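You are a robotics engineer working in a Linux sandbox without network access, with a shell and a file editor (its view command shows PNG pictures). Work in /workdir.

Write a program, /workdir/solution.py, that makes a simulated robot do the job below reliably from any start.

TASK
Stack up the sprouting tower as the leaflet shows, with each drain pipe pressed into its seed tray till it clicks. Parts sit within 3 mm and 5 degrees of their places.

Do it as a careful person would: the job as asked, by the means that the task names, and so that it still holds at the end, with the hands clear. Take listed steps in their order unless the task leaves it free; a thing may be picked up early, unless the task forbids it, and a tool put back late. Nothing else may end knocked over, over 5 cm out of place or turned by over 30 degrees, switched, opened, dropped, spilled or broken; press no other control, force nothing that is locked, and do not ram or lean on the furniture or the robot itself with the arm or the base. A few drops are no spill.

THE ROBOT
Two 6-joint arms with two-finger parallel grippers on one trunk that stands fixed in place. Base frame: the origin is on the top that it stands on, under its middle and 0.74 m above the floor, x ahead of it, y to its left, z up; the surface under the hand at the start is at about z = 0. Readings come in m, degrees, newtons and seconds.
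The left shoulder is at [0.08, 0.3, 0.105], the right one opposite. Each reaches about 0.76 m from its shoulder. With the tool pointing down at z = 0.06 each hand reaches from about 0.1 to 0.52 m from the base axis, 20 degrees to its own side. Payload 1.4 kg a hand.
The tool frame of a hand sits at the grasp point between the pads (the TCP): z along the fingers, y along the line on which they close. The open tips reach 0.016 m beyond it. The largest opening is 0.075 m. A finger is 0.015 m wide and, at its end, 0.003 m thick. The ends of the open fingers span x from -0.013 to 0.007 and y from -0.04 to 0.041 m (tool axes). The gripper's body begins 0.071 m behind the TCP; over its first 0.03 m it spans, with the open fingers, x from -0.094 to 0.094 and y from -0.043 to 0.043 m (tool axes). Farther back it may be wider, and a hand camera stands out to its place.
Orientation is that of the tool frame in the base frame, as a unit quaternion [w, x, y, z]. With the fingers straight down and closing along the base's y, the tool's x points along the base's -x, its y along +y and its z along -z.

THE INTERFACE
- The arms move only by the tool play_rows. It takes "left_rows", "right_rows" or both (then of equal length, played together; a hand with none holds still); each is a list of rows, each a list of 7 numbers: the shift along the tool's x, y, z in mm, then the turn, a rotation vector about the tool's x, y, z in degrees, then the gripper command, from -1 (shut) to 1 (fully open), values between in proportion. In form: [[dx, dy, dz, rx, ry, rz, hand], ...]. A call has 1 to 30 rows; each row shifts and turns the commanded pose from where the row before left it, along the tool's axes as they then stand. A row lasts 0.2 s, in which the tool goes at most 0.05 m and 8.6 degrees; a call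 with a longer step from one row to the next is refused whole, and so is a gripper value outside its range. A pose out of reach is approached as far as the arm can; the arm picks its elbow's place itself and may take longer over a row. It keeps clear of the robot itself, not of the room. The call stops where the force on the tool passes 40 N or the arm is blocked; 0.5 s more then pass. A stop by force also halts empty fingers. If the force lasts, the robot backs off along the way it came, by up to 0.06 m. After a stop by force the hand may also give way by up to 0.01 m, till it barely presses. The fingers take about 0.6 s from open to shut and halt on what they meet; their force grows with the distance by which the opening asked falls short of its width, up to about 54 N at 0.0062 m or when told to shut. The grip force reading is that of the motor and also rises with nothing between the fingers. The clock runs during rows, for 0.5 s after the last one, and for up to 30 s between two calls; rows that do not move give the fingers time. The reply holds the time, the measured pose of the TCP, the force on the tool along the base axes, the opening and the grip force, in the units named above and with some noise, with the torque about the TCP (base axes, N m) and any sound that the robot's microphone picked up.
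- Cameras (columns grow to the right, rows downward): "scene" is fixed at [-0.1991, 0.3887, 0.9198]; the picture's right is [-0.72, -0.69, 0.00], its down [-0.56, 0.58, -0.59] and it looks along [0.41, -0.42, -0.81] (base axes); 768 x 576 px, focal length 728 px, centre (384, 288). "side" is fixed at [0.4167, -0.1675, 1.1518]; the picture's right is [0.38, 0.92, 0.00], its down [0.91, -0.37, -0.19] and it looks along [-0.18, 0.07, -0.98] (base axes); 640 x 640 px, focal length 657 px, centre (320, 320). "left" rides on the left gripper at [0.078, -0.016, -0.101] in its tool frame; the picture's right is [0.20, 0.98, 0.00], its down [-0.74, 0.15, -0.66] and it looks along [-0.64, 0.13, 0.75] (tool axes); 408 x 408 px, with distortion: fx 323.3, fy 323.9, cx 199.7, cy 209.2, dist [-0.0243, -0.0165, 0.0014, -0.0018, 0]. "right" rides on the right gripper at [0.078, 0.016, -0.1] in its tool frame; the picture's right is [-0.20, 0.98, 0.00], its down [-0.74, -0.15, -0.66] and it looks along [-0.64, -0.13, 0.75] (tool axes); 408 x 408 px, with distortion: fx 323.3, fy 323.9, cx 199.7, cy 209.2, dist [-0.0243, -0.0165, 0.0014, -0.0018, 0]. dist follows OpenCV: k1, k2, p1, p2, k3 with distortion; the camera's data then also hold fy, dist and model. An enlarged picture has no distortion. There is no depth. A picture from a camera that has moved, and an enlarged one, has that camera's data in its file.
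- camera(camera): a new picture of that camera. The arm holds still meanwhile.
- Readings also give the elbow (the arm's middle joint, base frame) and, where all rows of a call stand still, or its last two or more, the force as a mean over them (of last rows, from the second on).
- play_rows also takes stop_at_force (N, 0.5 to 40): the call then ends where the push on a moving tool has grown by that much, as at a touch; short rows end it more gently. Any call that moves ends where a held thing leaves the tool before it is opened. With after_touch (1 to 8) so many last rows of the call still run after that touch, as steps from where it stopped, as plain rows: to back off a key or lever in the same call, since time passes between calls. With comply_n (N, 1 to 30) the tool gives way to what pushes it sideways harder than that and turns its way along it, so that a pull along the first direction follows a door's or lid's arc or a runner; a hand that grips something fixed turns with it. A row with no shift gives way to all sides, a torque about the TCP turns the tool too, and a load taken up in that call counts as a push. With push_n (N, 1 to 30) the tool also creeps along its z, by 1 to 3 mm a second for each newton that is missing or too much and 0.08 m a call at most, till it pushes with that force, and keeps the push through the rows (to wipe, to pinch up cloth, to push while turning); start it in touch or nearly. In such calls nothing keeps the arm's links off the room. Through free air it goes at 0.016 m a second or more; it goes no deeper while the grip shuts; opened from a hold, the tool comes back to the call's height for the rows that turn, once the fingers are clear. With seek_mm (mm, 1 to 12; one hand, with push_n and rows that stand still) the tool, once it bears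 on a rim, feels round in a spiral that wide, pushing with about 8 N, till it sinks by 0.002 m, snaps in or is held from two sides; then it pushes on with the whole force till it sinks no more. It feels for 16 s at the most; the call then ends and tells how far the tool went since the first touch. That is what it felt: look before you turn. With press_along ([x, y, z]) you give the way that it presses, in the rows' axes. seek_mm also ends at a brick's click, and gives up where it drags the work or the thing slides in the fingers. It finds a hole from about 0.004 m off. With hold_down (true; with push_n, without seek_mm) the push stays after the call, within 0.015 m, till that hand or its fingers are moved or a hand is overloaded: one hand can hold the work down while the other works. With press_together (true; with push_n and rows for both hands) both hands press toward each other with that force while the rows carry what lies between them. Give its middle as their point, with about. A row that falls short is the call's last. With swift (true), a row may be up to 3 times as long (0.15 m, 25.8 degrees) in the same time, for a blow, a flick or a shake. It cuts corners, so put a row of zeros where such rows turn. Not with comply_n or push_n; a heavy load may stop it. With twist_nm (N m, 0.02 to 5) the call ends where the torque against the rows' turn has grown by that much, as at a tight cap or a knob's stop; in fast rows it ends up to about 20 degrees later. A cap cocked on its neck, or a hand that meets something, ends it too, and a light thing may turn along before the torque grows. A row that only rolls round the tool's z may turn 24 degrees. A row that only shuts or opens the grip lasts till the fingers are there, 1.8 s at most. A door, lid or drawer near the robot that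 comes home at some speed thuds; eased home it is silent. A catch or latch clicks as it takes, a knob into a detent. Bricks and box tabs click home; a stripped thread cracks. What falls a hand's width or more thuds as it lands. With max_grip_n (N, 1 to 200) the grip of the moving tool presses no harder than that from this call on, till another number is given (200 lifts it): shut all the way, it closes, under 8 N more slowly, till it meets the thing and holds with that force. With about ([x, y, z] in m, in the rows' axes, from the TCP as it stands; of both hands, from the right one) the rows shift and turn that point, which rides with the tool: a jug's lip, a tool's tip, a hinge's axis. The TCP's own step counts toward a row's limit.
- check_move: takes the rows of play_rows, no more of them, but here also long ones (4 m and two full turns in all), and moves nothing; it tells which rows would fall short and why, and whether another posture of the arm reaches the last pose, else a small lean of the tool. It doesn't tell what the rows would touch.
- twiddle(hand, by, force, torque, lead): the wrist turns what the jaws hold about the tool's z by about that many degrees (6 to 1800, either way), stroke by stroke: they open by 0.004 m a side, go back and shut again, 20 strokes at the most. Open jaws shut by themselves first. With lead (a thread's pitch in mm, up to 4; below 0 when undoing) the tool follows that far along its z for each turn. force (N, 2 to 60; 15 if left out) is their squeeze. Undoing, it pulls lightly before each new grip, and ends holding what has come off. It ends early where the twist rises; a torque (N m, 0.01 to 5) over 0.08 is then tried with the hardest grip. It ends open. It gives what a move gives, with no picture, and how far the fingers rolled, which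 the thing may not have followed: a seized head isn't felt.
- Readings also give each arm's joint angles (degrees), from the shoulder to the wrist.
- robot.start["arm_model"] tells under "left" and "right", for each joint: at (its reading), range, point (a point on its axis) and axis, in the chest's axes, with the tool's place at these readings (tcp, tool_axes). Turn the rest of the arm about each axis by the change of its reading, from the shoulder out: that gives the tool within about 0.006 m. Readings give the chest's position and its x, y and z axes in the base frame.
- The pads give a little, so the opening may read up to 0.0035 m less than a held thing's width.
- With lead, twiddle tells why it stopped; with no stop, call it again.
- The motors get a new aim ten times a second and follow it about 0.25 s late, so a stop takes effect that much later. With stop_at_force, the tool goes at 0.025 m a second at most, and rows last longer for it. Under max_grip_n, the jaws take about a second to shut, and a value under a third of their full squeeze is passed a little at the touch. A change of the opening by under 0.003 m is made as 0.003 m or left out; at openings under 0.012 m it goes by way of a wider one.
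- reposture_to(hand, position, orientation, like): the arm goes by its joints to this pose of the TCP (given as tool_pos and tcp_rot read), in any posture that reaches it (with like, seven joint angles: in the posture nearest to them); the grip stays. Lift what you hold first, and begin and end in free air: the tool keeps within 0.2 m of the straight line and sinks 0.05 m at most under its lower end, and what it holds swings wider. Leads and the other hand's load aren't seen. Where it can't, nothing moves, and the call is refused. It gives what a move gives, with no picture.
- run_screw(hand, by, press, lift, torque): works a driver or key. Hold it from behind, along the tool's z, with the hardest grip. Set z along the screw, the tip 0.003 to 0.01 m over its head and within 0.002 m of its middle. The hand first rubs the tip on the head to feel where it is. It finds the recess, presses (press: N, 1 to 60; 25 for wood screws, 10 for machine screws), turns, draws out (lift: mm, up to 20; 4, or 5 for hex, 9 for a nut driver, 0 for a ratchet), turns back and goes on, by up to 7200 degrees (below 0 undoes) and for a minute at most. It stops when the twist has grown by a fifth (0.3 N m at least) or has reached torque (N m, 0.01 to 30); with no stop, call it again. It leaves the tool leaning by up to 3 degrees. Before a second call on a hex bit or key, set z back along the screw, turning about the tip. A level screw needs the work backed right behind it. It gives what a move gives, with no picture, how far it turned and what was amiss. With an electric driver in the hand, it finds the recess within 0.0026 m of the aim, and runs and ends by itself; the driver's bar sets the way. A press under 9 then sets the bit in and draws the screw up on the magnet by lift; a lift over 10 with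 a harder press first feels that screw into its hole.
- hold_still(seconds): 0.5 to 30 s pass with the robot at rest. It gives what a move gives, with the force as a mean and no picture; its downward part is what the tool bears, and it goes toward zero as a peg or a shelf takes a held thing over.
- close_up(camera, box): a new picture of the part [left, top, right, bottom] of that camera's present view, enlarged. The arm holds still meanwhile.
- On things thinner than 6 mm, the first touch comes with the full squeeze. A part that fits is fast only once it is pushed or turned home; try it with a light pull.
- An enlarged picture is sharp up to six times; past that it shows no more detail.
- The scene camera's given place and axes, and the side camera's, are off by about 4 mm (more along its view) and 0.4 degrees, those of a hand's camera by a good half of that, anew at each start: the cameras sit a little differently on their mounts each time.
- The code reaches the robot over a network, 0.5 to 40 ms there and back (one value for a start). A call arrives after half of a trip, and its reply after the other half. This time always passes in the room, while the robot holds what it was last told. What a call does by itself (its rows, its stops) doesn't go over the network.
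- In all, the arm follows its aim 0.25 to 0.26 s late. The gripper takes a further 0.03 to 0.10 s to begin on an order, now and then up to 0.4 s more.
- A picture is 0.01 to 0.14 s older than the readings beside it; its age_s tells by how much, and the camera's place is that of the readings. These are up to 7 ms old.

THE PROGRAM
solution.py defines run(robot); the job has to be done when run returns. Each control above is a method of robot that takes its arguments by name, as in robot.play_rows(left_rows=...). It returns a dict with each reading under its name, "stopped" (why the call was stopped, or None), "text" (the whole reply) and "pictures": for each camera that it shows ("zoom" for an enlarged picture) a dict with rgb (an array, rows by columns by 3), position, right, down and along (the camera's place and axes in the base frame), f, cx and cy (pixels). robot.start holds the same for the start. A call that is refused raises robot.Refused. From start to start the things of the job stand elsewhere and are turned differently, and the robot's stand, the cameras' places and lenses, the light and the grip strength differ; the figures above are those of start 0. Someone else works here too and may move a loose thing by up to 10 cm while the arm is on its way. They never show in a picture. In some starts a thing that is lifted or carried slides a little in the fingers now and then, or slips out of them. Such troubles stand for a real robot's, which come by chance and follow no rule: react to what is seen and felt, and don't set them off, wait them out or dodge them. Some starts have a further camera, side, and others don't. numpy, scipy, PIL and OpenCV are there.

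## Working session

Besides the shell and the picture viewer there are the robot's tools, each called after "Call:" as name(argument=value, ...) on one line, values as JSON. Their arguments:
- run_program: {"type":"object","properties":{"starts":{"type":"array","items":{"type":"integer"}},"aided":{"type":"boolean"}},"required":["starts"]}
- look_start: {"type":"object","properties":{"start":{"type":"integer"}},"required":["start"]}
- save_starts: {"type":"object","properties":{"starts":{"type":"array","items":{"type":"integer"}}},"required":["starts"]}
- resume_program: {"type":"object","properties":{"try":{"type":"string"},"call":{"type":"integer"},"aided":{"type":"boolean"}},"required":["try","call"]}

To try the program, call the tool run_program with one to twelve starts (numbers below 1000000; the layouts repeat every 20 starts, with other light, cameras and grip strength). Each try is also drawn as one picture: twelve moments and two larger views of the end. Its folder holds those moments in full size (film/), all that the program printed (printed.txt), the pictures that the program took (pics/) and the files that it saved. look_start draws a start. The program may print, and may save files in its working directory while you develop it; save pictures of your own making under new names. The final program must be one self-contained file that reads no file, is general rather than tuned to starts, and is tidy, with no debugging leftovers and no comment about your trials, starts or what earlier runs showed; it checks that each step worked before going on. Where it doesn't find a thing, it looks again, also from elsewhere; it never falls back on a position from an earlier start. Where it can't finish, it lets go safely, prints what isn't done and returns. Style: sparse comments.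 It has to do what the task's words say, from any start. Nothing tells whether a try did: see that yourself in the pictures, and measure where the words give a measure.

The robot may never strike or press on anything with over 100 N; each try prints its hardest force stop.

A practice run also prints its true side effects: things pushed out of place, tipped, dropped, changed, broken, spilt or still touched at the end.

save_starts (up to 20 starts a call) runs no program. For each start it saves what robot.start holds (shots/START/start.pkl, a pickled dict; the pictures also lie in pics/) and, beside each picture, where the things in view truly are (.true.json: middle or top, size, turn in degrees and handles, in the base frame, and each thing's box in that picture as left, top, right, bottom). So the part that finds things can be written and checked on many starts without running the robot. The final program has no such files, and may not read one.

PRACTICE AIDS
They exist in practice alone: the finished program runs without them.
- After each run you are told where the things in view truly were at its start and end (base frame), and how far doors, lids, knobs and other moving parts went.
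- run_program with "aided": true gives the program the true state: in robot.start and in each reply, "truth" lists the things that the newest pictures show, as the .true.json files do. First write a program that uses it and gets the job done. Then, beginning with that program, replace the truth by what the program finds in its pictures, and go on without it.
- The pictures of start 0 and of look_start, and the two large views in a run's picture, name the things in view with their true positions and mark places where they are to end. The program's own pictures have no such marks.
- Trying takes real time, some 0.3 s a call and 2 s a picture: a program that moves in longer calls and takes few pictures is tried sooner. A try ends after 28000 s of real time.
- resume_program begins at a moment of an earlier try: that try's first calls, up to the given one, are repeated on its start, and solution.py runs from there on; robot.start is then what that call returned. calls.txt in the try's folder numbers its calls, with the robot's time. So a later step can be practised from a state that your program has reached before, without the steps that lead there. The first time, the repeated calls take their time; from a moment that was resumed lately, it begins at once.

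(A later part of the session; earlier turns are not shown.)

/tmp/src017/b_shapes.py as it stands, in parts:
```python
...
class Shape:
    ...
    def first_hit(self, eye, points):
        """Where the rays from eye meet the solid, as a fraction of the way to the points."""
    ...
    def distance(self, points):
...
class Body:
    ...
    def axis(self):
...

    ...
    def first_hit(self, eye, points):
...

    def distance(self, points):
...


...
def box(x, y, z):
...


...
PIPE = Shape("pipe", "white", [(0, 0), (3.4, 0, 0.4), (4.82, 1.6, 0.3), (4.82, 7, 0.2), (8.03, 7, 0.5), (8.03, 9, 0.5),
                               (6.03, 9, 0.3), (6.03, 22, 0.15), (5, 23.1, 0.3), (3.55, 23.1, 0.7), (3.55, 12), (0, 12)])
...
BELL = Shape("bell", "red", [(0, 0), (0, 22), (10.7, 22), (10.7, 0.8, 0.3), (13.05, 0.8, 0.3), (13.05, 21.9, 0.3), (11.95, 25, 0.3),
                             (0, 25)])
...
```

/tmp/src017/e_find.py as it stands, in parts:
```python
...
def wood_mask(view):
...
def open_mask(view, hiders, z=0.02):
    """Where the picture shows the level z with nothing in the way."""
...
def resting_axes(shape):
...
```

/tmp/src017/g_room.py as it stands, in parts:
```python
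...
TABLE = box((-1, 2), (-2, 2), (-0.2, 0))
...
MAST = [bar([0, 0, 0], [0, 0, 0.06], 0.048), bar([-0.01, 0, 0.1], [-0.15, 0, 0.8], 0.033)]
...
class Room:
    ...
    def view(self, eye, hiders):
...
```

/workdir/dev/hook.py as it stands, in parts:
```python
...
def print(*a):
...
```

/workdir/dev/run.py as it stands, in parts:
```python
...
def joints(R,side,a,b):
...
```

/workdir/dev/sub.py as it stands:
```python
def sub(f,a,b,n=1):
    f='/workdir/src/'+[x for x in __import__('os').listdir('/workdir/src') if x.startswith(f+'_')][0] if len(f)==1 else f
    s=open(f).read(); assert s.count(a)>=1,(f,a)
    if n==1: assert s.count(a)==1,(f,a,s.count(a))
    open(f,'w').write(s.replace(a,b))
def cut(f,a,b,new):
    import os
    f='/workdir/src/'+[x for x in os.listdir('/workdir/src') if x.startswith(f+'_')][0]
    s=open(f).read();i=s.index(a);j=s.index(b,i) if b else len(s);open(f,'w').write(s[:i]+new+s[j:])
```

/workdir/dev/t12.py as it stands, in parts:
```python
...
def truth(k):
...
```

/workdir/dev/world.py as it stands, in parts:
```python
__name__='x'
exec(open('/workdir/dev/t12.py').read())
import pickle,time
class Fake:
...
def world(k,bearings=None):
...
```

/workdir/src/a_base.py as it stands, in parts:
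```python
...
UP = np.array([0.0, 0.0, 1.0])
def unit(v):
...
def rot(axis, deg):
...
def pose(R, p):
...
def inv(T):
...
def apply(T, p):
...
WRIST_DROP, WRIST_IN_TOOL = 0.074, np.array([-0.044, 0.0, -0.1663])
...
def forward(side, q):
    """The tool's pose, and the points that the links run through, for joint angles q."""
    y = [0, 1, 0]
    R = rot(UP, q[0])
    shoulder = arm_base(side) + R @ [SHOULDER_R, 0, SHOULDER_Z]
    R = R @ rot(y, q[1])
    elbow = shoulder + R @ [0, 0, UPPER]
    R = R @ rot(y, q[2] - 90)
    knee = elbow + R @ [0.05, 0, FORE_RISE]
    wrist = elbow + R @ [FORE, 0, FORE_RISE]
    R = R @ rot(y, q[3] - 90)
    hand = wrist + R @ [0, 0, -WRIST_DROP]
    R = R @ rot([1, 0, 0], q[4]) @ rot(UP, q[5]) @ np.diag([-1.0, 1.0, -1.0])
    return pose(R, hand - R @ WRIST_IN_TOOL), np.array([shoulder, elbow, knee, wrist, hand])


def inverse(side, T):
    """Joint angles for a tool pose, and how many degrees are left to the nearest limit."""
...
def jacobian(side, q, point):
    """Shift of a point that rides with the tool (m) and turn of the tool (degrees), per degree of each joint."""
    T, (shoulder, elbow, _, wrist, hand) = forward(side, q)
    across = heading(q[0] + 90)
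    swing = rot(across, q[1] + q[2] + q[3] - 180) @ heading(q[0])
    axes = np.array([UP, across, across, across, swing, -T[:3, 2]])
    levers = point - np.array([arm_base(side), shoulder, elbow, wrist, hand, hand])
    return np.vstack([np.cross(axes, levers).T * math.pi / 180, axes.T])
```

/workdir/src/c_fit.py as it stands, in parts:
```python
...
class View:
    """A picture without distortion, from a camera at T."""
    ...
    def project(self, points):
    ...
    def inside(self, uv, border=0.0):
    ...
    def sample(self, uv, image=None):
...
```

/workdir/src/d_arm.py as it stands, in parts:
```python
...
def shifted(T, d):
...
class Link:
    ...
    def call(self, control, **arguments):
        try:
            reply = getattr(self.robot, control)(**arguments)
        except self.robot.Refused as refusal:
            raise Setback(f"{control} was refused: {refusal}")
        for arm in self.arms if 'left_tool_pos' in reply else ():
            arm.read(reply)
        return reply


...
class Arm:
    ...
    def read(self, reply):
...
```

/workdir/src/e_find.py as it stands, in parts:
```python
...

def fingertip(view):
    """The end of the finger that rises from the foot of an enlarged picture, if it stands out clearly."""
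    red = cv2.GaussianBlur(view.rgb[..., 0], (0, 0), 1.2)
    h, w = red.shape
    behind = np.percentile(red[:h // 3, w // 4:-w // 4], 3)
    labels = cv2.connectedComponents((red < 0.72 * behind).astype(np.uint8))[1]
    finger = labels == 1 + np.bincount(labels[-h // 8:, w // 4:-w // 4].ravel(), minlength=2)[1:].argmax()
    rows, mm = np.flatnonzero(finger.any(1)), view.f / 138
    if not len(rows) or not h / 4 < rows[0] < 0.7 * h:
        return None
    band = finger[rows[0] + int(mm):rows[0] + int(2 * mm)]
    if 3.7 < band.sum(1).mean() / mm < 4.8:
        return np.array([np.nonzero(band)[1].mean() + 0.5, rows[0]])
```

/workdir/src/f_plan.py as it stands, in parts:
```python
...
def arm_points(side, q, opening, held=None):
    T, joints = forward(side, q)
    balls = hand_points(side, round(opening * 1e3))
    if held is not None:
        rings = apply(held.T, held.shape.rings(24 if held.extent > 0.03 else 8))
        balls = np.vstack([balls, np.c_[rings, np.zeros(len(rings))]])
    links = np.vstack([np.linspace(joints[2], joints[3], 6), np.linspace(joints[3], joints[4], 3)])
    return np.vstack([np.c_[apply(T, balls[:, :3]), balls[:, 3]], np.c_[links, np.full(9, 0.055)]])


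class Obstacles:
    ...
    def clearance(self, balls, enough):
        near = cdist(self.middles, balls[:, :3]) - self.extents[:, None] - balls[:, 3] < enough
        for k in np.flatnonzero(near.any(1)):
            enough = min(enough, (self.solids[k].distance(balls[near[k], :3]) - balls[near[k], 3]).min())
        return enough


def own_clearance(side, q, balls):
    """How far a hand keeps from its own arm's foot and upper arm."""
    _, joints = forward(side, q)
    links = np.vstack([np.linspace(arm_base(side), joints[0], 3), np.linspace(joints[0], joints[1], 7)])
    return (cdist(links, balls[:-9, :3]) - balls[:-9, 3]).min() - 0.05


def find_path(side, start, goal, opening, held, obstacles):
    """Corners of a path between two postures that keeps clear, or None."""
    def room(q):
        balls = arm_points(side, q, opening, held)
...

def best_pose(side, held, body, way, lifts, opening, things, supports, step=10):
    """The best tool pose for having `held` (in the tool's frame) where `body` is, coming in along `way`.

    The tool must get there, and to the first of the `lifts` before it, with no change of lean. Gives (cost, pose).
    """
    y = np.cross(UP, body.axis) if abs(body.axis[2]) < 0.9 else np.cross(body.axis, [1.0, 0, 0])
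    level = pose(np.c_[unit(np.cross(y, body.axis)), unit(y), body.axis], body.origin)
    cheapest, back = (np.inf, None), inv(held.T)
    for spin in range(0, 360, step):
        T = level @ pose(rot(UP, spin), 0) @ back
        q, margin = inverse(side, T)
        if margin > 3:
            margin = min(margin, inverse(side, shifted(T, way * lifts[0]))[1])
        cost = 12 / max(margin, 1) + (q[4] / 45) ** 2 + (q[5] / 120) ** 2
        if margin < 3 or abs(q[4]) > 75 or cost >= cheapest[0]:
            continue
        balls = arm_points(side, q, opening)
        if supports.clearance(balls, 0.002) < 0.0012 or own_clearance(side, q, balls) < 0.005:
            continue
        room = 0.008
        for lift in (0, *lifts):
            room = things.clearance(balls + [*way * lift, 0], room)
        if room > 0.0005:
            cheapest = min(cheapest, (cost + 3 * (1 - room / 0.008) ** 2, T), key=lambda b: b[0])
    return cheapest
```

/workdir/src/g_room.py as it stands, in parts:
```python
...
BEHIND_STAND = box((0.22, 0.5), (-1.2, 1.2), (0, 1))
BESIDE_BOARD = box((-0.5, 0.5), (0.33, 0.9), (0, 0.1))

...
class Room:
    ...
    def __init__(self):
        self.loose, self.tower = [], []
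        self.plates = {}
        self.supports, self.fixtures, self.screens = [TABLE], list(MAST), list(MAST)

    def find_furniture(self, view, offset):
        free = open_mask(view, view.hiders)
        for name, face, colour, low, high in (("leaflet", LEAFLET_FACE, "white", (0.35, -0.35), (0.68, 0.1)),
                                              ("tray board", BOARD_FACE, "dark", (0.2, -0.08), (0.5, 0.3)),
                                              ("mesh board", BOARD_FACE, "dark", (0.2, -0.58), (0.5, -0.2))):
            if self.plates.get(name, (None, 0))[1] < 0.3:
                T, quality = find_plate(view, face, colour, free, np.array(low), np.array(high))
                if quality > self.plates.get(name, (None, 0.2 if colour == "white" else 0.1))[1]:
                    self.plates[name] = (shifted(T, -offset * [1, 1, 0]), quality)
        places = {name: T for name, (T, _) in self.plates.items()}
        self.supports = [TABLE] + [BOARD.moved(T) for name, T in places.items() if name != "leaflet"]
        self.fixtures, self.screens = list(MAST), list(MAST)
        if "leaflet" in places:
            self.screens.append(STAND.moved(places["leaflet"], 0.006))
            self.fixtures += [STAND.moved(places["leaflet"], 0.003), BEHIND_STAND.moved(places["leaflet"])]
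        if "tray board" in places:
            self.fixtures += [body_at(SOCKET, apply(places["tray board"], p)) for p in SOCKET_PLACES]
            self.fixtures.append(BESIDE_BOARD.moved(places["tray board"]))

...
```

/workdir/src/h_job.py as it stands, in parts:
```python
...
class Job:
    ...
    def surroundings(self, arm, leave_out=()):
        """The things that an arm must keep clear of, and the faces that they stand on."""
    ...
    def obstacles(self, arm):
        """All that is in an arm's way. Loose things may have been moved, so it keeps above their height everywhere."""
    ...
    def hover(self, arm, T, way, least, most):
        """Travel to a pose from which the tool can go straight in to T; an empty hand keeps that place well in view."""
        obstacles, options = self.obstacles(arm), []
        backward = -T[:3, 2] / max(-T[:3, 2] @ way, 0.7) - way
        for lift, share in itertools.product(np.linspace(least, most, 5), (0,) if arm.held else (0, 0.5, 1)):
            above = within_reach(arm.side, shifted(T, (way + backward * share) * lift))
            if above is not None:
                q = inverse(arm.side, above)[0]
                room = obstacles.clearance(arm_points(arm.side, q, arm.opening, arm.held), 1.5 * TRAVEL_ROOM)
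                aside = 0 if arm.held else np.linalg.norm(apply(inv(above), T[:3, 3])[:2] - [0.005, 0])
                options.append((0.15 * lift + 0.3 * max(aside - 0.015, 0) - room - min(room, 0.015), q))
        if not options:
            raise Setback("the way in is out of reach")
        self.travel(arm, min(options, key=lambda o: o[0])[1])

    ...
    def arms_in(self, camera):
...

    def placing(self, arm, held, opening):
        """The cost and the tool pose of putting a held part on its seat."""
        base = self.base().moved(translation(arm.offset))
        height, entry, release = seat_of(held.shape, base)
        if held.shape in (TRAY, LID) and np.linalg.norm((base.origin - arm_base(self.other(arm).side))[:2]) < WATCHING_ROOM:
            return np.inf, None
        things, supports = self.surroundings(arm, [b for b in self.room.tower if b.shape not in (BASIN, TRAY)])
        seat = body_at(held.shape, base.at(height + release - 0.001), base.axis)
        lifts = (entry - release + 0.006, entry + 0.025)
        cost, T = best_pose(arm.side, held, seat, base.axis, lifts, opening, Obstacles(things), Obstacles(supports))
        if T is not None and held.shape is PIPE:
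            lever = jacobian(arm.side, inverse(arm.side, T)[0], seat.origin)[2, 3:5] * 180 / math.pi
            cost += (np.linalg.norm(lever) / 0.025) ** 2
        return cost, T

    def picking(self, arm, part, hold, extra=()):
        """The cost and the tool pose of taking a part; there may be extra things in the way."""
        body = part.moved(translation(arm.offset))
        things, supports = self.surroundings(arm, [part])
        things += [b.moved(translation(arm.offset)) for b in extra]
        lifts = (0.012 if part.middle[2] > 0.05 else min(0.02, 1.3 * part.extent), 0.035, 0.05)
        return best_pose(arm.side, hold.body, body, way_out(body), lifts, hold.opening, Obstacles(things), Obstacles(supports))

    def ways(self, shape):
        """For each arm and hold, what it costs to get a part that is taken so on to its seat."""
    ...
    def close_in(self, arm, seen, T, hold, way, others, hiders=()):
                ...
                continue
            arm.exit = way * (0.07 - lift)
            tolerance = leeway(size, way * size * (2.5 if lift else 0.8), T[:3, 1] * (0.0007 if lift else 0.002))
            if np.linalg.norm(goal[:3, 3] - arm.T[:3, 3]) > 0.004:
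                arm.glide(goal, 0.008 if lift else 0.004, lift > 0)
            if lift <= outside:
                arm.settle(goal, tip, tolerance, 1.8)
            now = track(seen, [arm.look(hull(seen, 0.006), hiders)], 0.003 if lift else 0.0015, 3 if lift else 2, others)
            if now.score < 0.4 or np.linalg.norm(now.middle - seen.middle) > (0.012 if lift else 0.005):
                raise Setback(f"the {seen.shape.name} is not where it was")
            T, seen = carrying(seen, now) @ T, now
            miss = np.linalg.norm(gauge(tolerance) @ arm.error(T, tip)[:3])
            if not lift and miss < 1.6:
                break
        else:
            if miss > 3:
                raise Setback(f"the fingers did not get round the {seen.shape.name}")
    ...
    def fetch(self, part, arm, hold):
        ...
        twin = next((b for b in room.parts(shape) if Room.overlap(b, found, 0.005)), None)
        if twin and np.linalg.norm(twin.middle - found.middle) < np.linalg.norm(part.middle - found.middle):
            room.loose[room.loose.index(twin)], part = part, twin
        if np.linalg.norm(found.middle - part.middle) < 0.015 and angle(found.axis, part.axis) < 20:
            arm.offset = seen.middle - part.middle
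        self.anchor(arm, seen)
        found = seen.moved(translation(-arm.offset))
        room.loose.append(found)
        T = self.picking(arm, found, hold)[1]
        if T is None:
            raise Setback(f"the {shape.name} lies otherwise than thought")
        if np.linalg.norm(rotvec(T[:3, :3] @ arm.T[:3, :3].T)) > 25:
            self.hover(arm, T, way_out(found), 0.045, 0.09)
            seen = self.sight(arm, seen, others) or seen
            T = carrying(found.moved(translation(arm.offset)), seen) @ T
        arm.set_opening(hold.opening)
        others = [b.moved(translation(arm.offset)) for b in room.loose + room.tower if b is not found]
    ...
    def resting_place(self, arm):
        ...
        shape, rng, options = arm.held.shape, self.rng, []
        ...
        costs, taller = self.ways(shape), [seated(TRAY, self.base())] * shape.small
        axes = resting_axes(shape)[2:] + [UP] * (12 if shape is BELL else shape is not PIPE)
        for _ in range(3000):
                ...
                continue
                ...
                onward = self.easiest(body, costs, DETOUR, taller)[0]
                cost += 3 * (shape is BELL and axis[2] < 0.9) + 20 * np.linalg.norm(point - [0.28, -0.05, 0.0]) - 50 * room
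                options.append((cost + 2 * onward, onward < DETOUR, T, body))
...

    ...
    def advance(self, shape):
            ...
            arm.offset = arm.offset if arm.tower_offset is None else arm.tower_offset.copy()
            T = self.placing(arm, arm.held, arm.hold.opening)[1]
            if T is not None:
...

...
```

```bash
cd /workdir && cat > /tmp/e6.py <<'EOF'
import sys; sys.path.insert(0,'/workdir/dev')
from sub import *
# link: pictures carry no readings
sub('d','''        for arm in self.arms if 'left_tool_pos' in reply else ():
            arm.read(reply)''','''        if control != "close_up":
            for arm in self.arms:
                arm.read(reply)''')
# wrist motor
sub('a','''    hand = wrist + R @ [0, 0, -WRIST_DROP]
''','''    hand = wrist + R @ [0, 0, -WRIST_DROP]
    motor = hand + R @ [0.068, 0, 0]
''')
sub('a','np.array([shoulder, elbow, knee, wrist, hand])','np.array([shoulder, elbow, knee, wrist, hand, motor])')
sub('a','T, (shoulder, elbow, _, wrist, hand) = forward','T, (shoulder, elbow, _, wrist, hand, _) = forward')
sub('f','''    links = np.vstack([np.linspace(joints[2], joints[3], 6), np.linspace(joints[3], joints[4], 3)])
    return np.vstack([np.c_[apply(T, balls[:, :3]), balls[:, 3]], np.c_[links, np.full(9, 0.055)]])''','''    links = np.vstack([np.linspace(joints[2], joints[3], 6), np.linspace(joints[3], joints[4], 3), joints[5]])
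    return np.vstack([np.c_[apply(T, balls[:, :3]), balls[:, 3]], np.c_[links, np.full(10, 0.055)]])''')
sub('f','cdist(links, balls[:-9, :3]) - balls[:-9, 3]','cdist(links, balls[:-10, :3]) - balls[:-10, 3]')
# visibility
sub('f','''        return enough


def own''','''        return enough

    def hide(self, eye, point):
        """How much of what lies round a point the large things hide from an eye."""
        points = point + np.array([(0, 0, 0), (1, 0, 0), (0, 1, 0), (-1, 0, 0), (0, -1, 0)]) * 0.008
        hidden = np.zeros(len(points), bool)
        for solid in self.solids:
            if solid.extent > 0.03 and solid.distance(point[None])[0] > 0.005:
                hidden |= solid.first_hit(eye, points) < 1
        return hidden.mean()


def own''')
cut('f','def best_pose(',None,'''def best_pose(side, held, body, way, lifts, opening, things, supports, step=10, least=3.0, eye=None):
    """The best tool pose for having `held` (in the tool's frame) where `body` is, coming in along `way`.

    The tool must get there, and to the first of the `lifts` before it, with no change of lean and with `least` degrees
    left to each joint. An eye on the tool must see the body on the way. Gives (cost, pose).
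    """
    y = np.cross(UP, body.axis) if abs(body.axis[2]) < 0.9 else np.cross(body.axis, [1.0, 0, 0])
    level = pose(np.c_[unit(np.cross(y, body.axis)), unit(y), body.axis], body.origin)
    cheapest, back = (np.inf, None), inv(held.T)
    for spin in range(0, 360, step):
        T = level @ pose(rot(UP, spin), 0) @ back
        q, margin = inverse(side, T)
        if margin > least:
            margin = min(margin, inverse(side, shifted(T, way * lifts[0]))[1])
        cost = 12 / max(margin, 1) + max(6 - margin, 0) + (q[4] / 45) ** 2 + (q[5] / 120) ** 2
        if margin < least or abs(q[4]) > 75 or cost >= cheapest[0]:
            continue
        balls = arm_points(side, q, opening)
        if supports.clearance(balls, 0.002) < 0.0012 or own_clearance(side, q, balls) < 0.005:
            continue
        room = 0.008
        for lift in (0, *lifts):
            room = things.clearance(balls + [*way * lift, 0], room)
        if room > 0.0005 and (eye is None or things.hide(apply(T, eye) + way * 0.02, body.middle) < 0.3):
            cost += 3 * (1 - room / 0.008) ** 2 + (0 if eye is None else 8 * things.hide(apply(T, eye), body.middle))
            cheapest = min(cheapest, (cost, T), key=lambda b: b[0])
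    return cheapest
''')
sub('h','def placing(self, arm, held, opening):','def placing(self, arm, held, opening, least=3.0):')
sub('h','lifts, opening, Obstacles(things), Obstacles(supports))\n        if T is not None and held','lifts, opening, Obstacles(things), Obstacles(supports), least=least)\n        if T is not None and held')
sub('h','self.placing(arm, arm.held, arm.hold.opening)[1]','self.placing(arm, arm.held, arm.hold.opening, 1.2)[1]')
sub('h','def picking(self, arm, part, hold, extra=()):','def picking(self, arm, part, hold, extra=(), least=3.0):')
sub('h','''lifts, hold.opening, Obstacles(things), Obstacles(supports))

    def ways''','''lifts, hold.opening, Obstacles(things), Obstacles(supports),
                         least=least, eye=arm.mount[:3, 3] if part.shape.small else None)

    def ways''')
sub('h','T = self.picking(arm, found, hold)[1]','T = self.picking(arm, found, hold, least=1.5)[1]')
sub('h','''        obstacles, options = self.obstacles(arm), []
        backward''','''        obstacles, things, options = self.obstacles(arm), Obstacles(self.surroundings(arm)[0]), []
        backward''')
sub('h','''                aside = 0 if arm.held else np.linalg.norm(apply(inv(above), T[:3, 3])[:2] - [0.005, 0])
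                options.append((0.15 * lift + 0.3 * max(aside - 0.015, 0) - room - min(room, 0.015), q))
''','''                cost = 0.15 * lift - room - min(room, 0.015)
                if not arm.held:
                    cost += 0.3 * max(np.linalg.norm(apply(inv(above), T[:3, 3])[:2] - [0.005, 0]) - 0.015, 0)
                    cost += 0.03 * things.hide(apply(above, arm.mount[:3, 3]), apply(T, [0, 0, 0.012]))
                options.append((cost, q))
''')
sub('h','''            if now.score < 0.4 or np.linalg.norm(now.middle''','''            if not lift and now.seen < 40:
                now = seen
            if now.score < 0.4 or np.linalg.norm(now.middle''')
sub('h','''axes = resting_axes(shape)[2:] + [UP] * (12 if shape is BELL else shape is not PIPE)''','''axes = resting_axes(shape)[2:] + [UP] * 12 + [-UP] * 4 * shape.small''')
sub('h','''cost += 3 * (shape is BELL and axis[2] < 0.9) + 20''','''cost += 8 * ((abs(axis[2]) > 0.9) == (shape is PIPE)) + 20''')
# wall
sub('g','''        self.plates = {}
''','''        self.plates, self.table_end = {}, TABLE_END
''')
sub('g','''BESIDE_BOARD =''','''TABLE_END = -0.63  # the table reaches at least this far to the right, and a wall may stand where it ends
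BESIDE_BOARD =''')
sub('g','''        self.fixtures, self.screens = list(MAST), list(MAST)
        if "leaflet"''','''        self.table_end = min(self.table_end, table_end(view, free))
        self.fixtures, self.screens = MAST + [box((-1, 1), (-2, self.table_end), (0, 1))], list(MAST)
        if "leaflet"''')
sub('g','''self.supports, self.fixtures, self.screens = [TABLE], list(MAST), list(MAST)''','''self.supports, self.fixtures, self.screens = [TABLE], [], []''')
sub('e','''def fingertip(view):''','''def table_end(view, free):
    """How far to the right the picture shows the table's wood."""
    y, x = np.meshgrid(np.arange(-0.45, -0.95, -0.005), np.arange(0.0, 0.62, 0.01), indexing="ij")
    uv = view.project(np.dstack([x, y, 0 * x]))
    seen, rgb = (view.sample(uv, free) > 0.9) & view.inside(uv), view.sample(uv) + 1
    warmth = 1 - rgb[..., 2] / rgb[..., 0]
    usual = np.median((1 - view.rgb[..., 2] / (view.rgb[..., 0] + 1))[wood_mask(view)])
    wood = (seen & (warmth > max(0.8 * usual, 0.33))).sum(1)
    return y[(wood > 4) & (wood > 0.4 * seen.sum(1)), 0].min(initial=0)


def fingertip(view):''')
EOF
python3 /tmp/e6.py; cat > /tmp/t.py <<'EOF'
exec(open('/workdir/dev/world.py').read())
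for k in range(20):
    job=Job(Fake(k));out=[]
    for c in job.cameras:
        v=View(c.lens,c.T,job.arms_in(c)+MAST);out.append(table_end(v,open_mask(v,v.hiders)))
    b=[t for t in truth(k) if 'mesh board' in t['name']]
    print(k,np.round(out,3),b and b[0]['centre'][1],min(t['centre'][1] for t in truth(k)))
EOF
python3 /tmp/t.py
```

```text
0 [-0.745 -0.72 ] -0.375 -0.492
1 [-0.725 -0.725] -0.372 -0.516
2 [-0.665 -0.66 ] -0.319 -0.434
3 [-0.73  -0.695] -0.375 -0.462
4 [-0.71  -0.725] -0.37 -0.514
5 [-0.725 -0.725] -0.377 -0.496
6 [-0.72 -0.73] -0.375 -0.513
7 [-0.715 -0.73 ] -0.368 -0.491
8 [-0.765 -0.78 ] -0.436 -0.56
9 [-0.69 -0.62] -0.312 -0.433
10 [-0.715 -0.715] -0.375 -0.504
11 [-0.79  -0.775] -0.415 -0.539
12 [-0.735 -0.73 ] -0.375 -0.52
13 [-0.73  -0.735] -0.375 -0.503
14 [-0.665 -0.68 ] -0.325 -0.47
15 [-0.72  -0.725] -0.375 -0.473
16 [-0.745 -0.68 ] -0.362 -0.479
17 [-0.78  -0.785] -0.425 -0.564
18 [-0.68  0.  ] -0.325 -0.418
19 [-0.75  -0.735] -0.375 -0.52
```

```bash
cd /workdir && ls && wc -l src/*.py dev/hook.py && cat build.sh
```

```text
__pycache__
build.sh
dev
ev.sh
mont.py
pics
runs
shots
show.py
solution.py
src
start0
   140 src/a_base.py
   214 src/b_shapes.py
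   276 src/c_fit.py
   237 src/d_arm.py
   186 src/e_find.py
   222 src/f_plan.py
   166 src/g_room.py
   752 src/h_job.py
   136 dev/hook.py
  2329 total
cd /workdir; if [ "$1" = final ]; then cat src/*.py > solution.py; else cat src/*.py dev/hook.py > solution.py; fi; python3 -m py_compile solution.py
```

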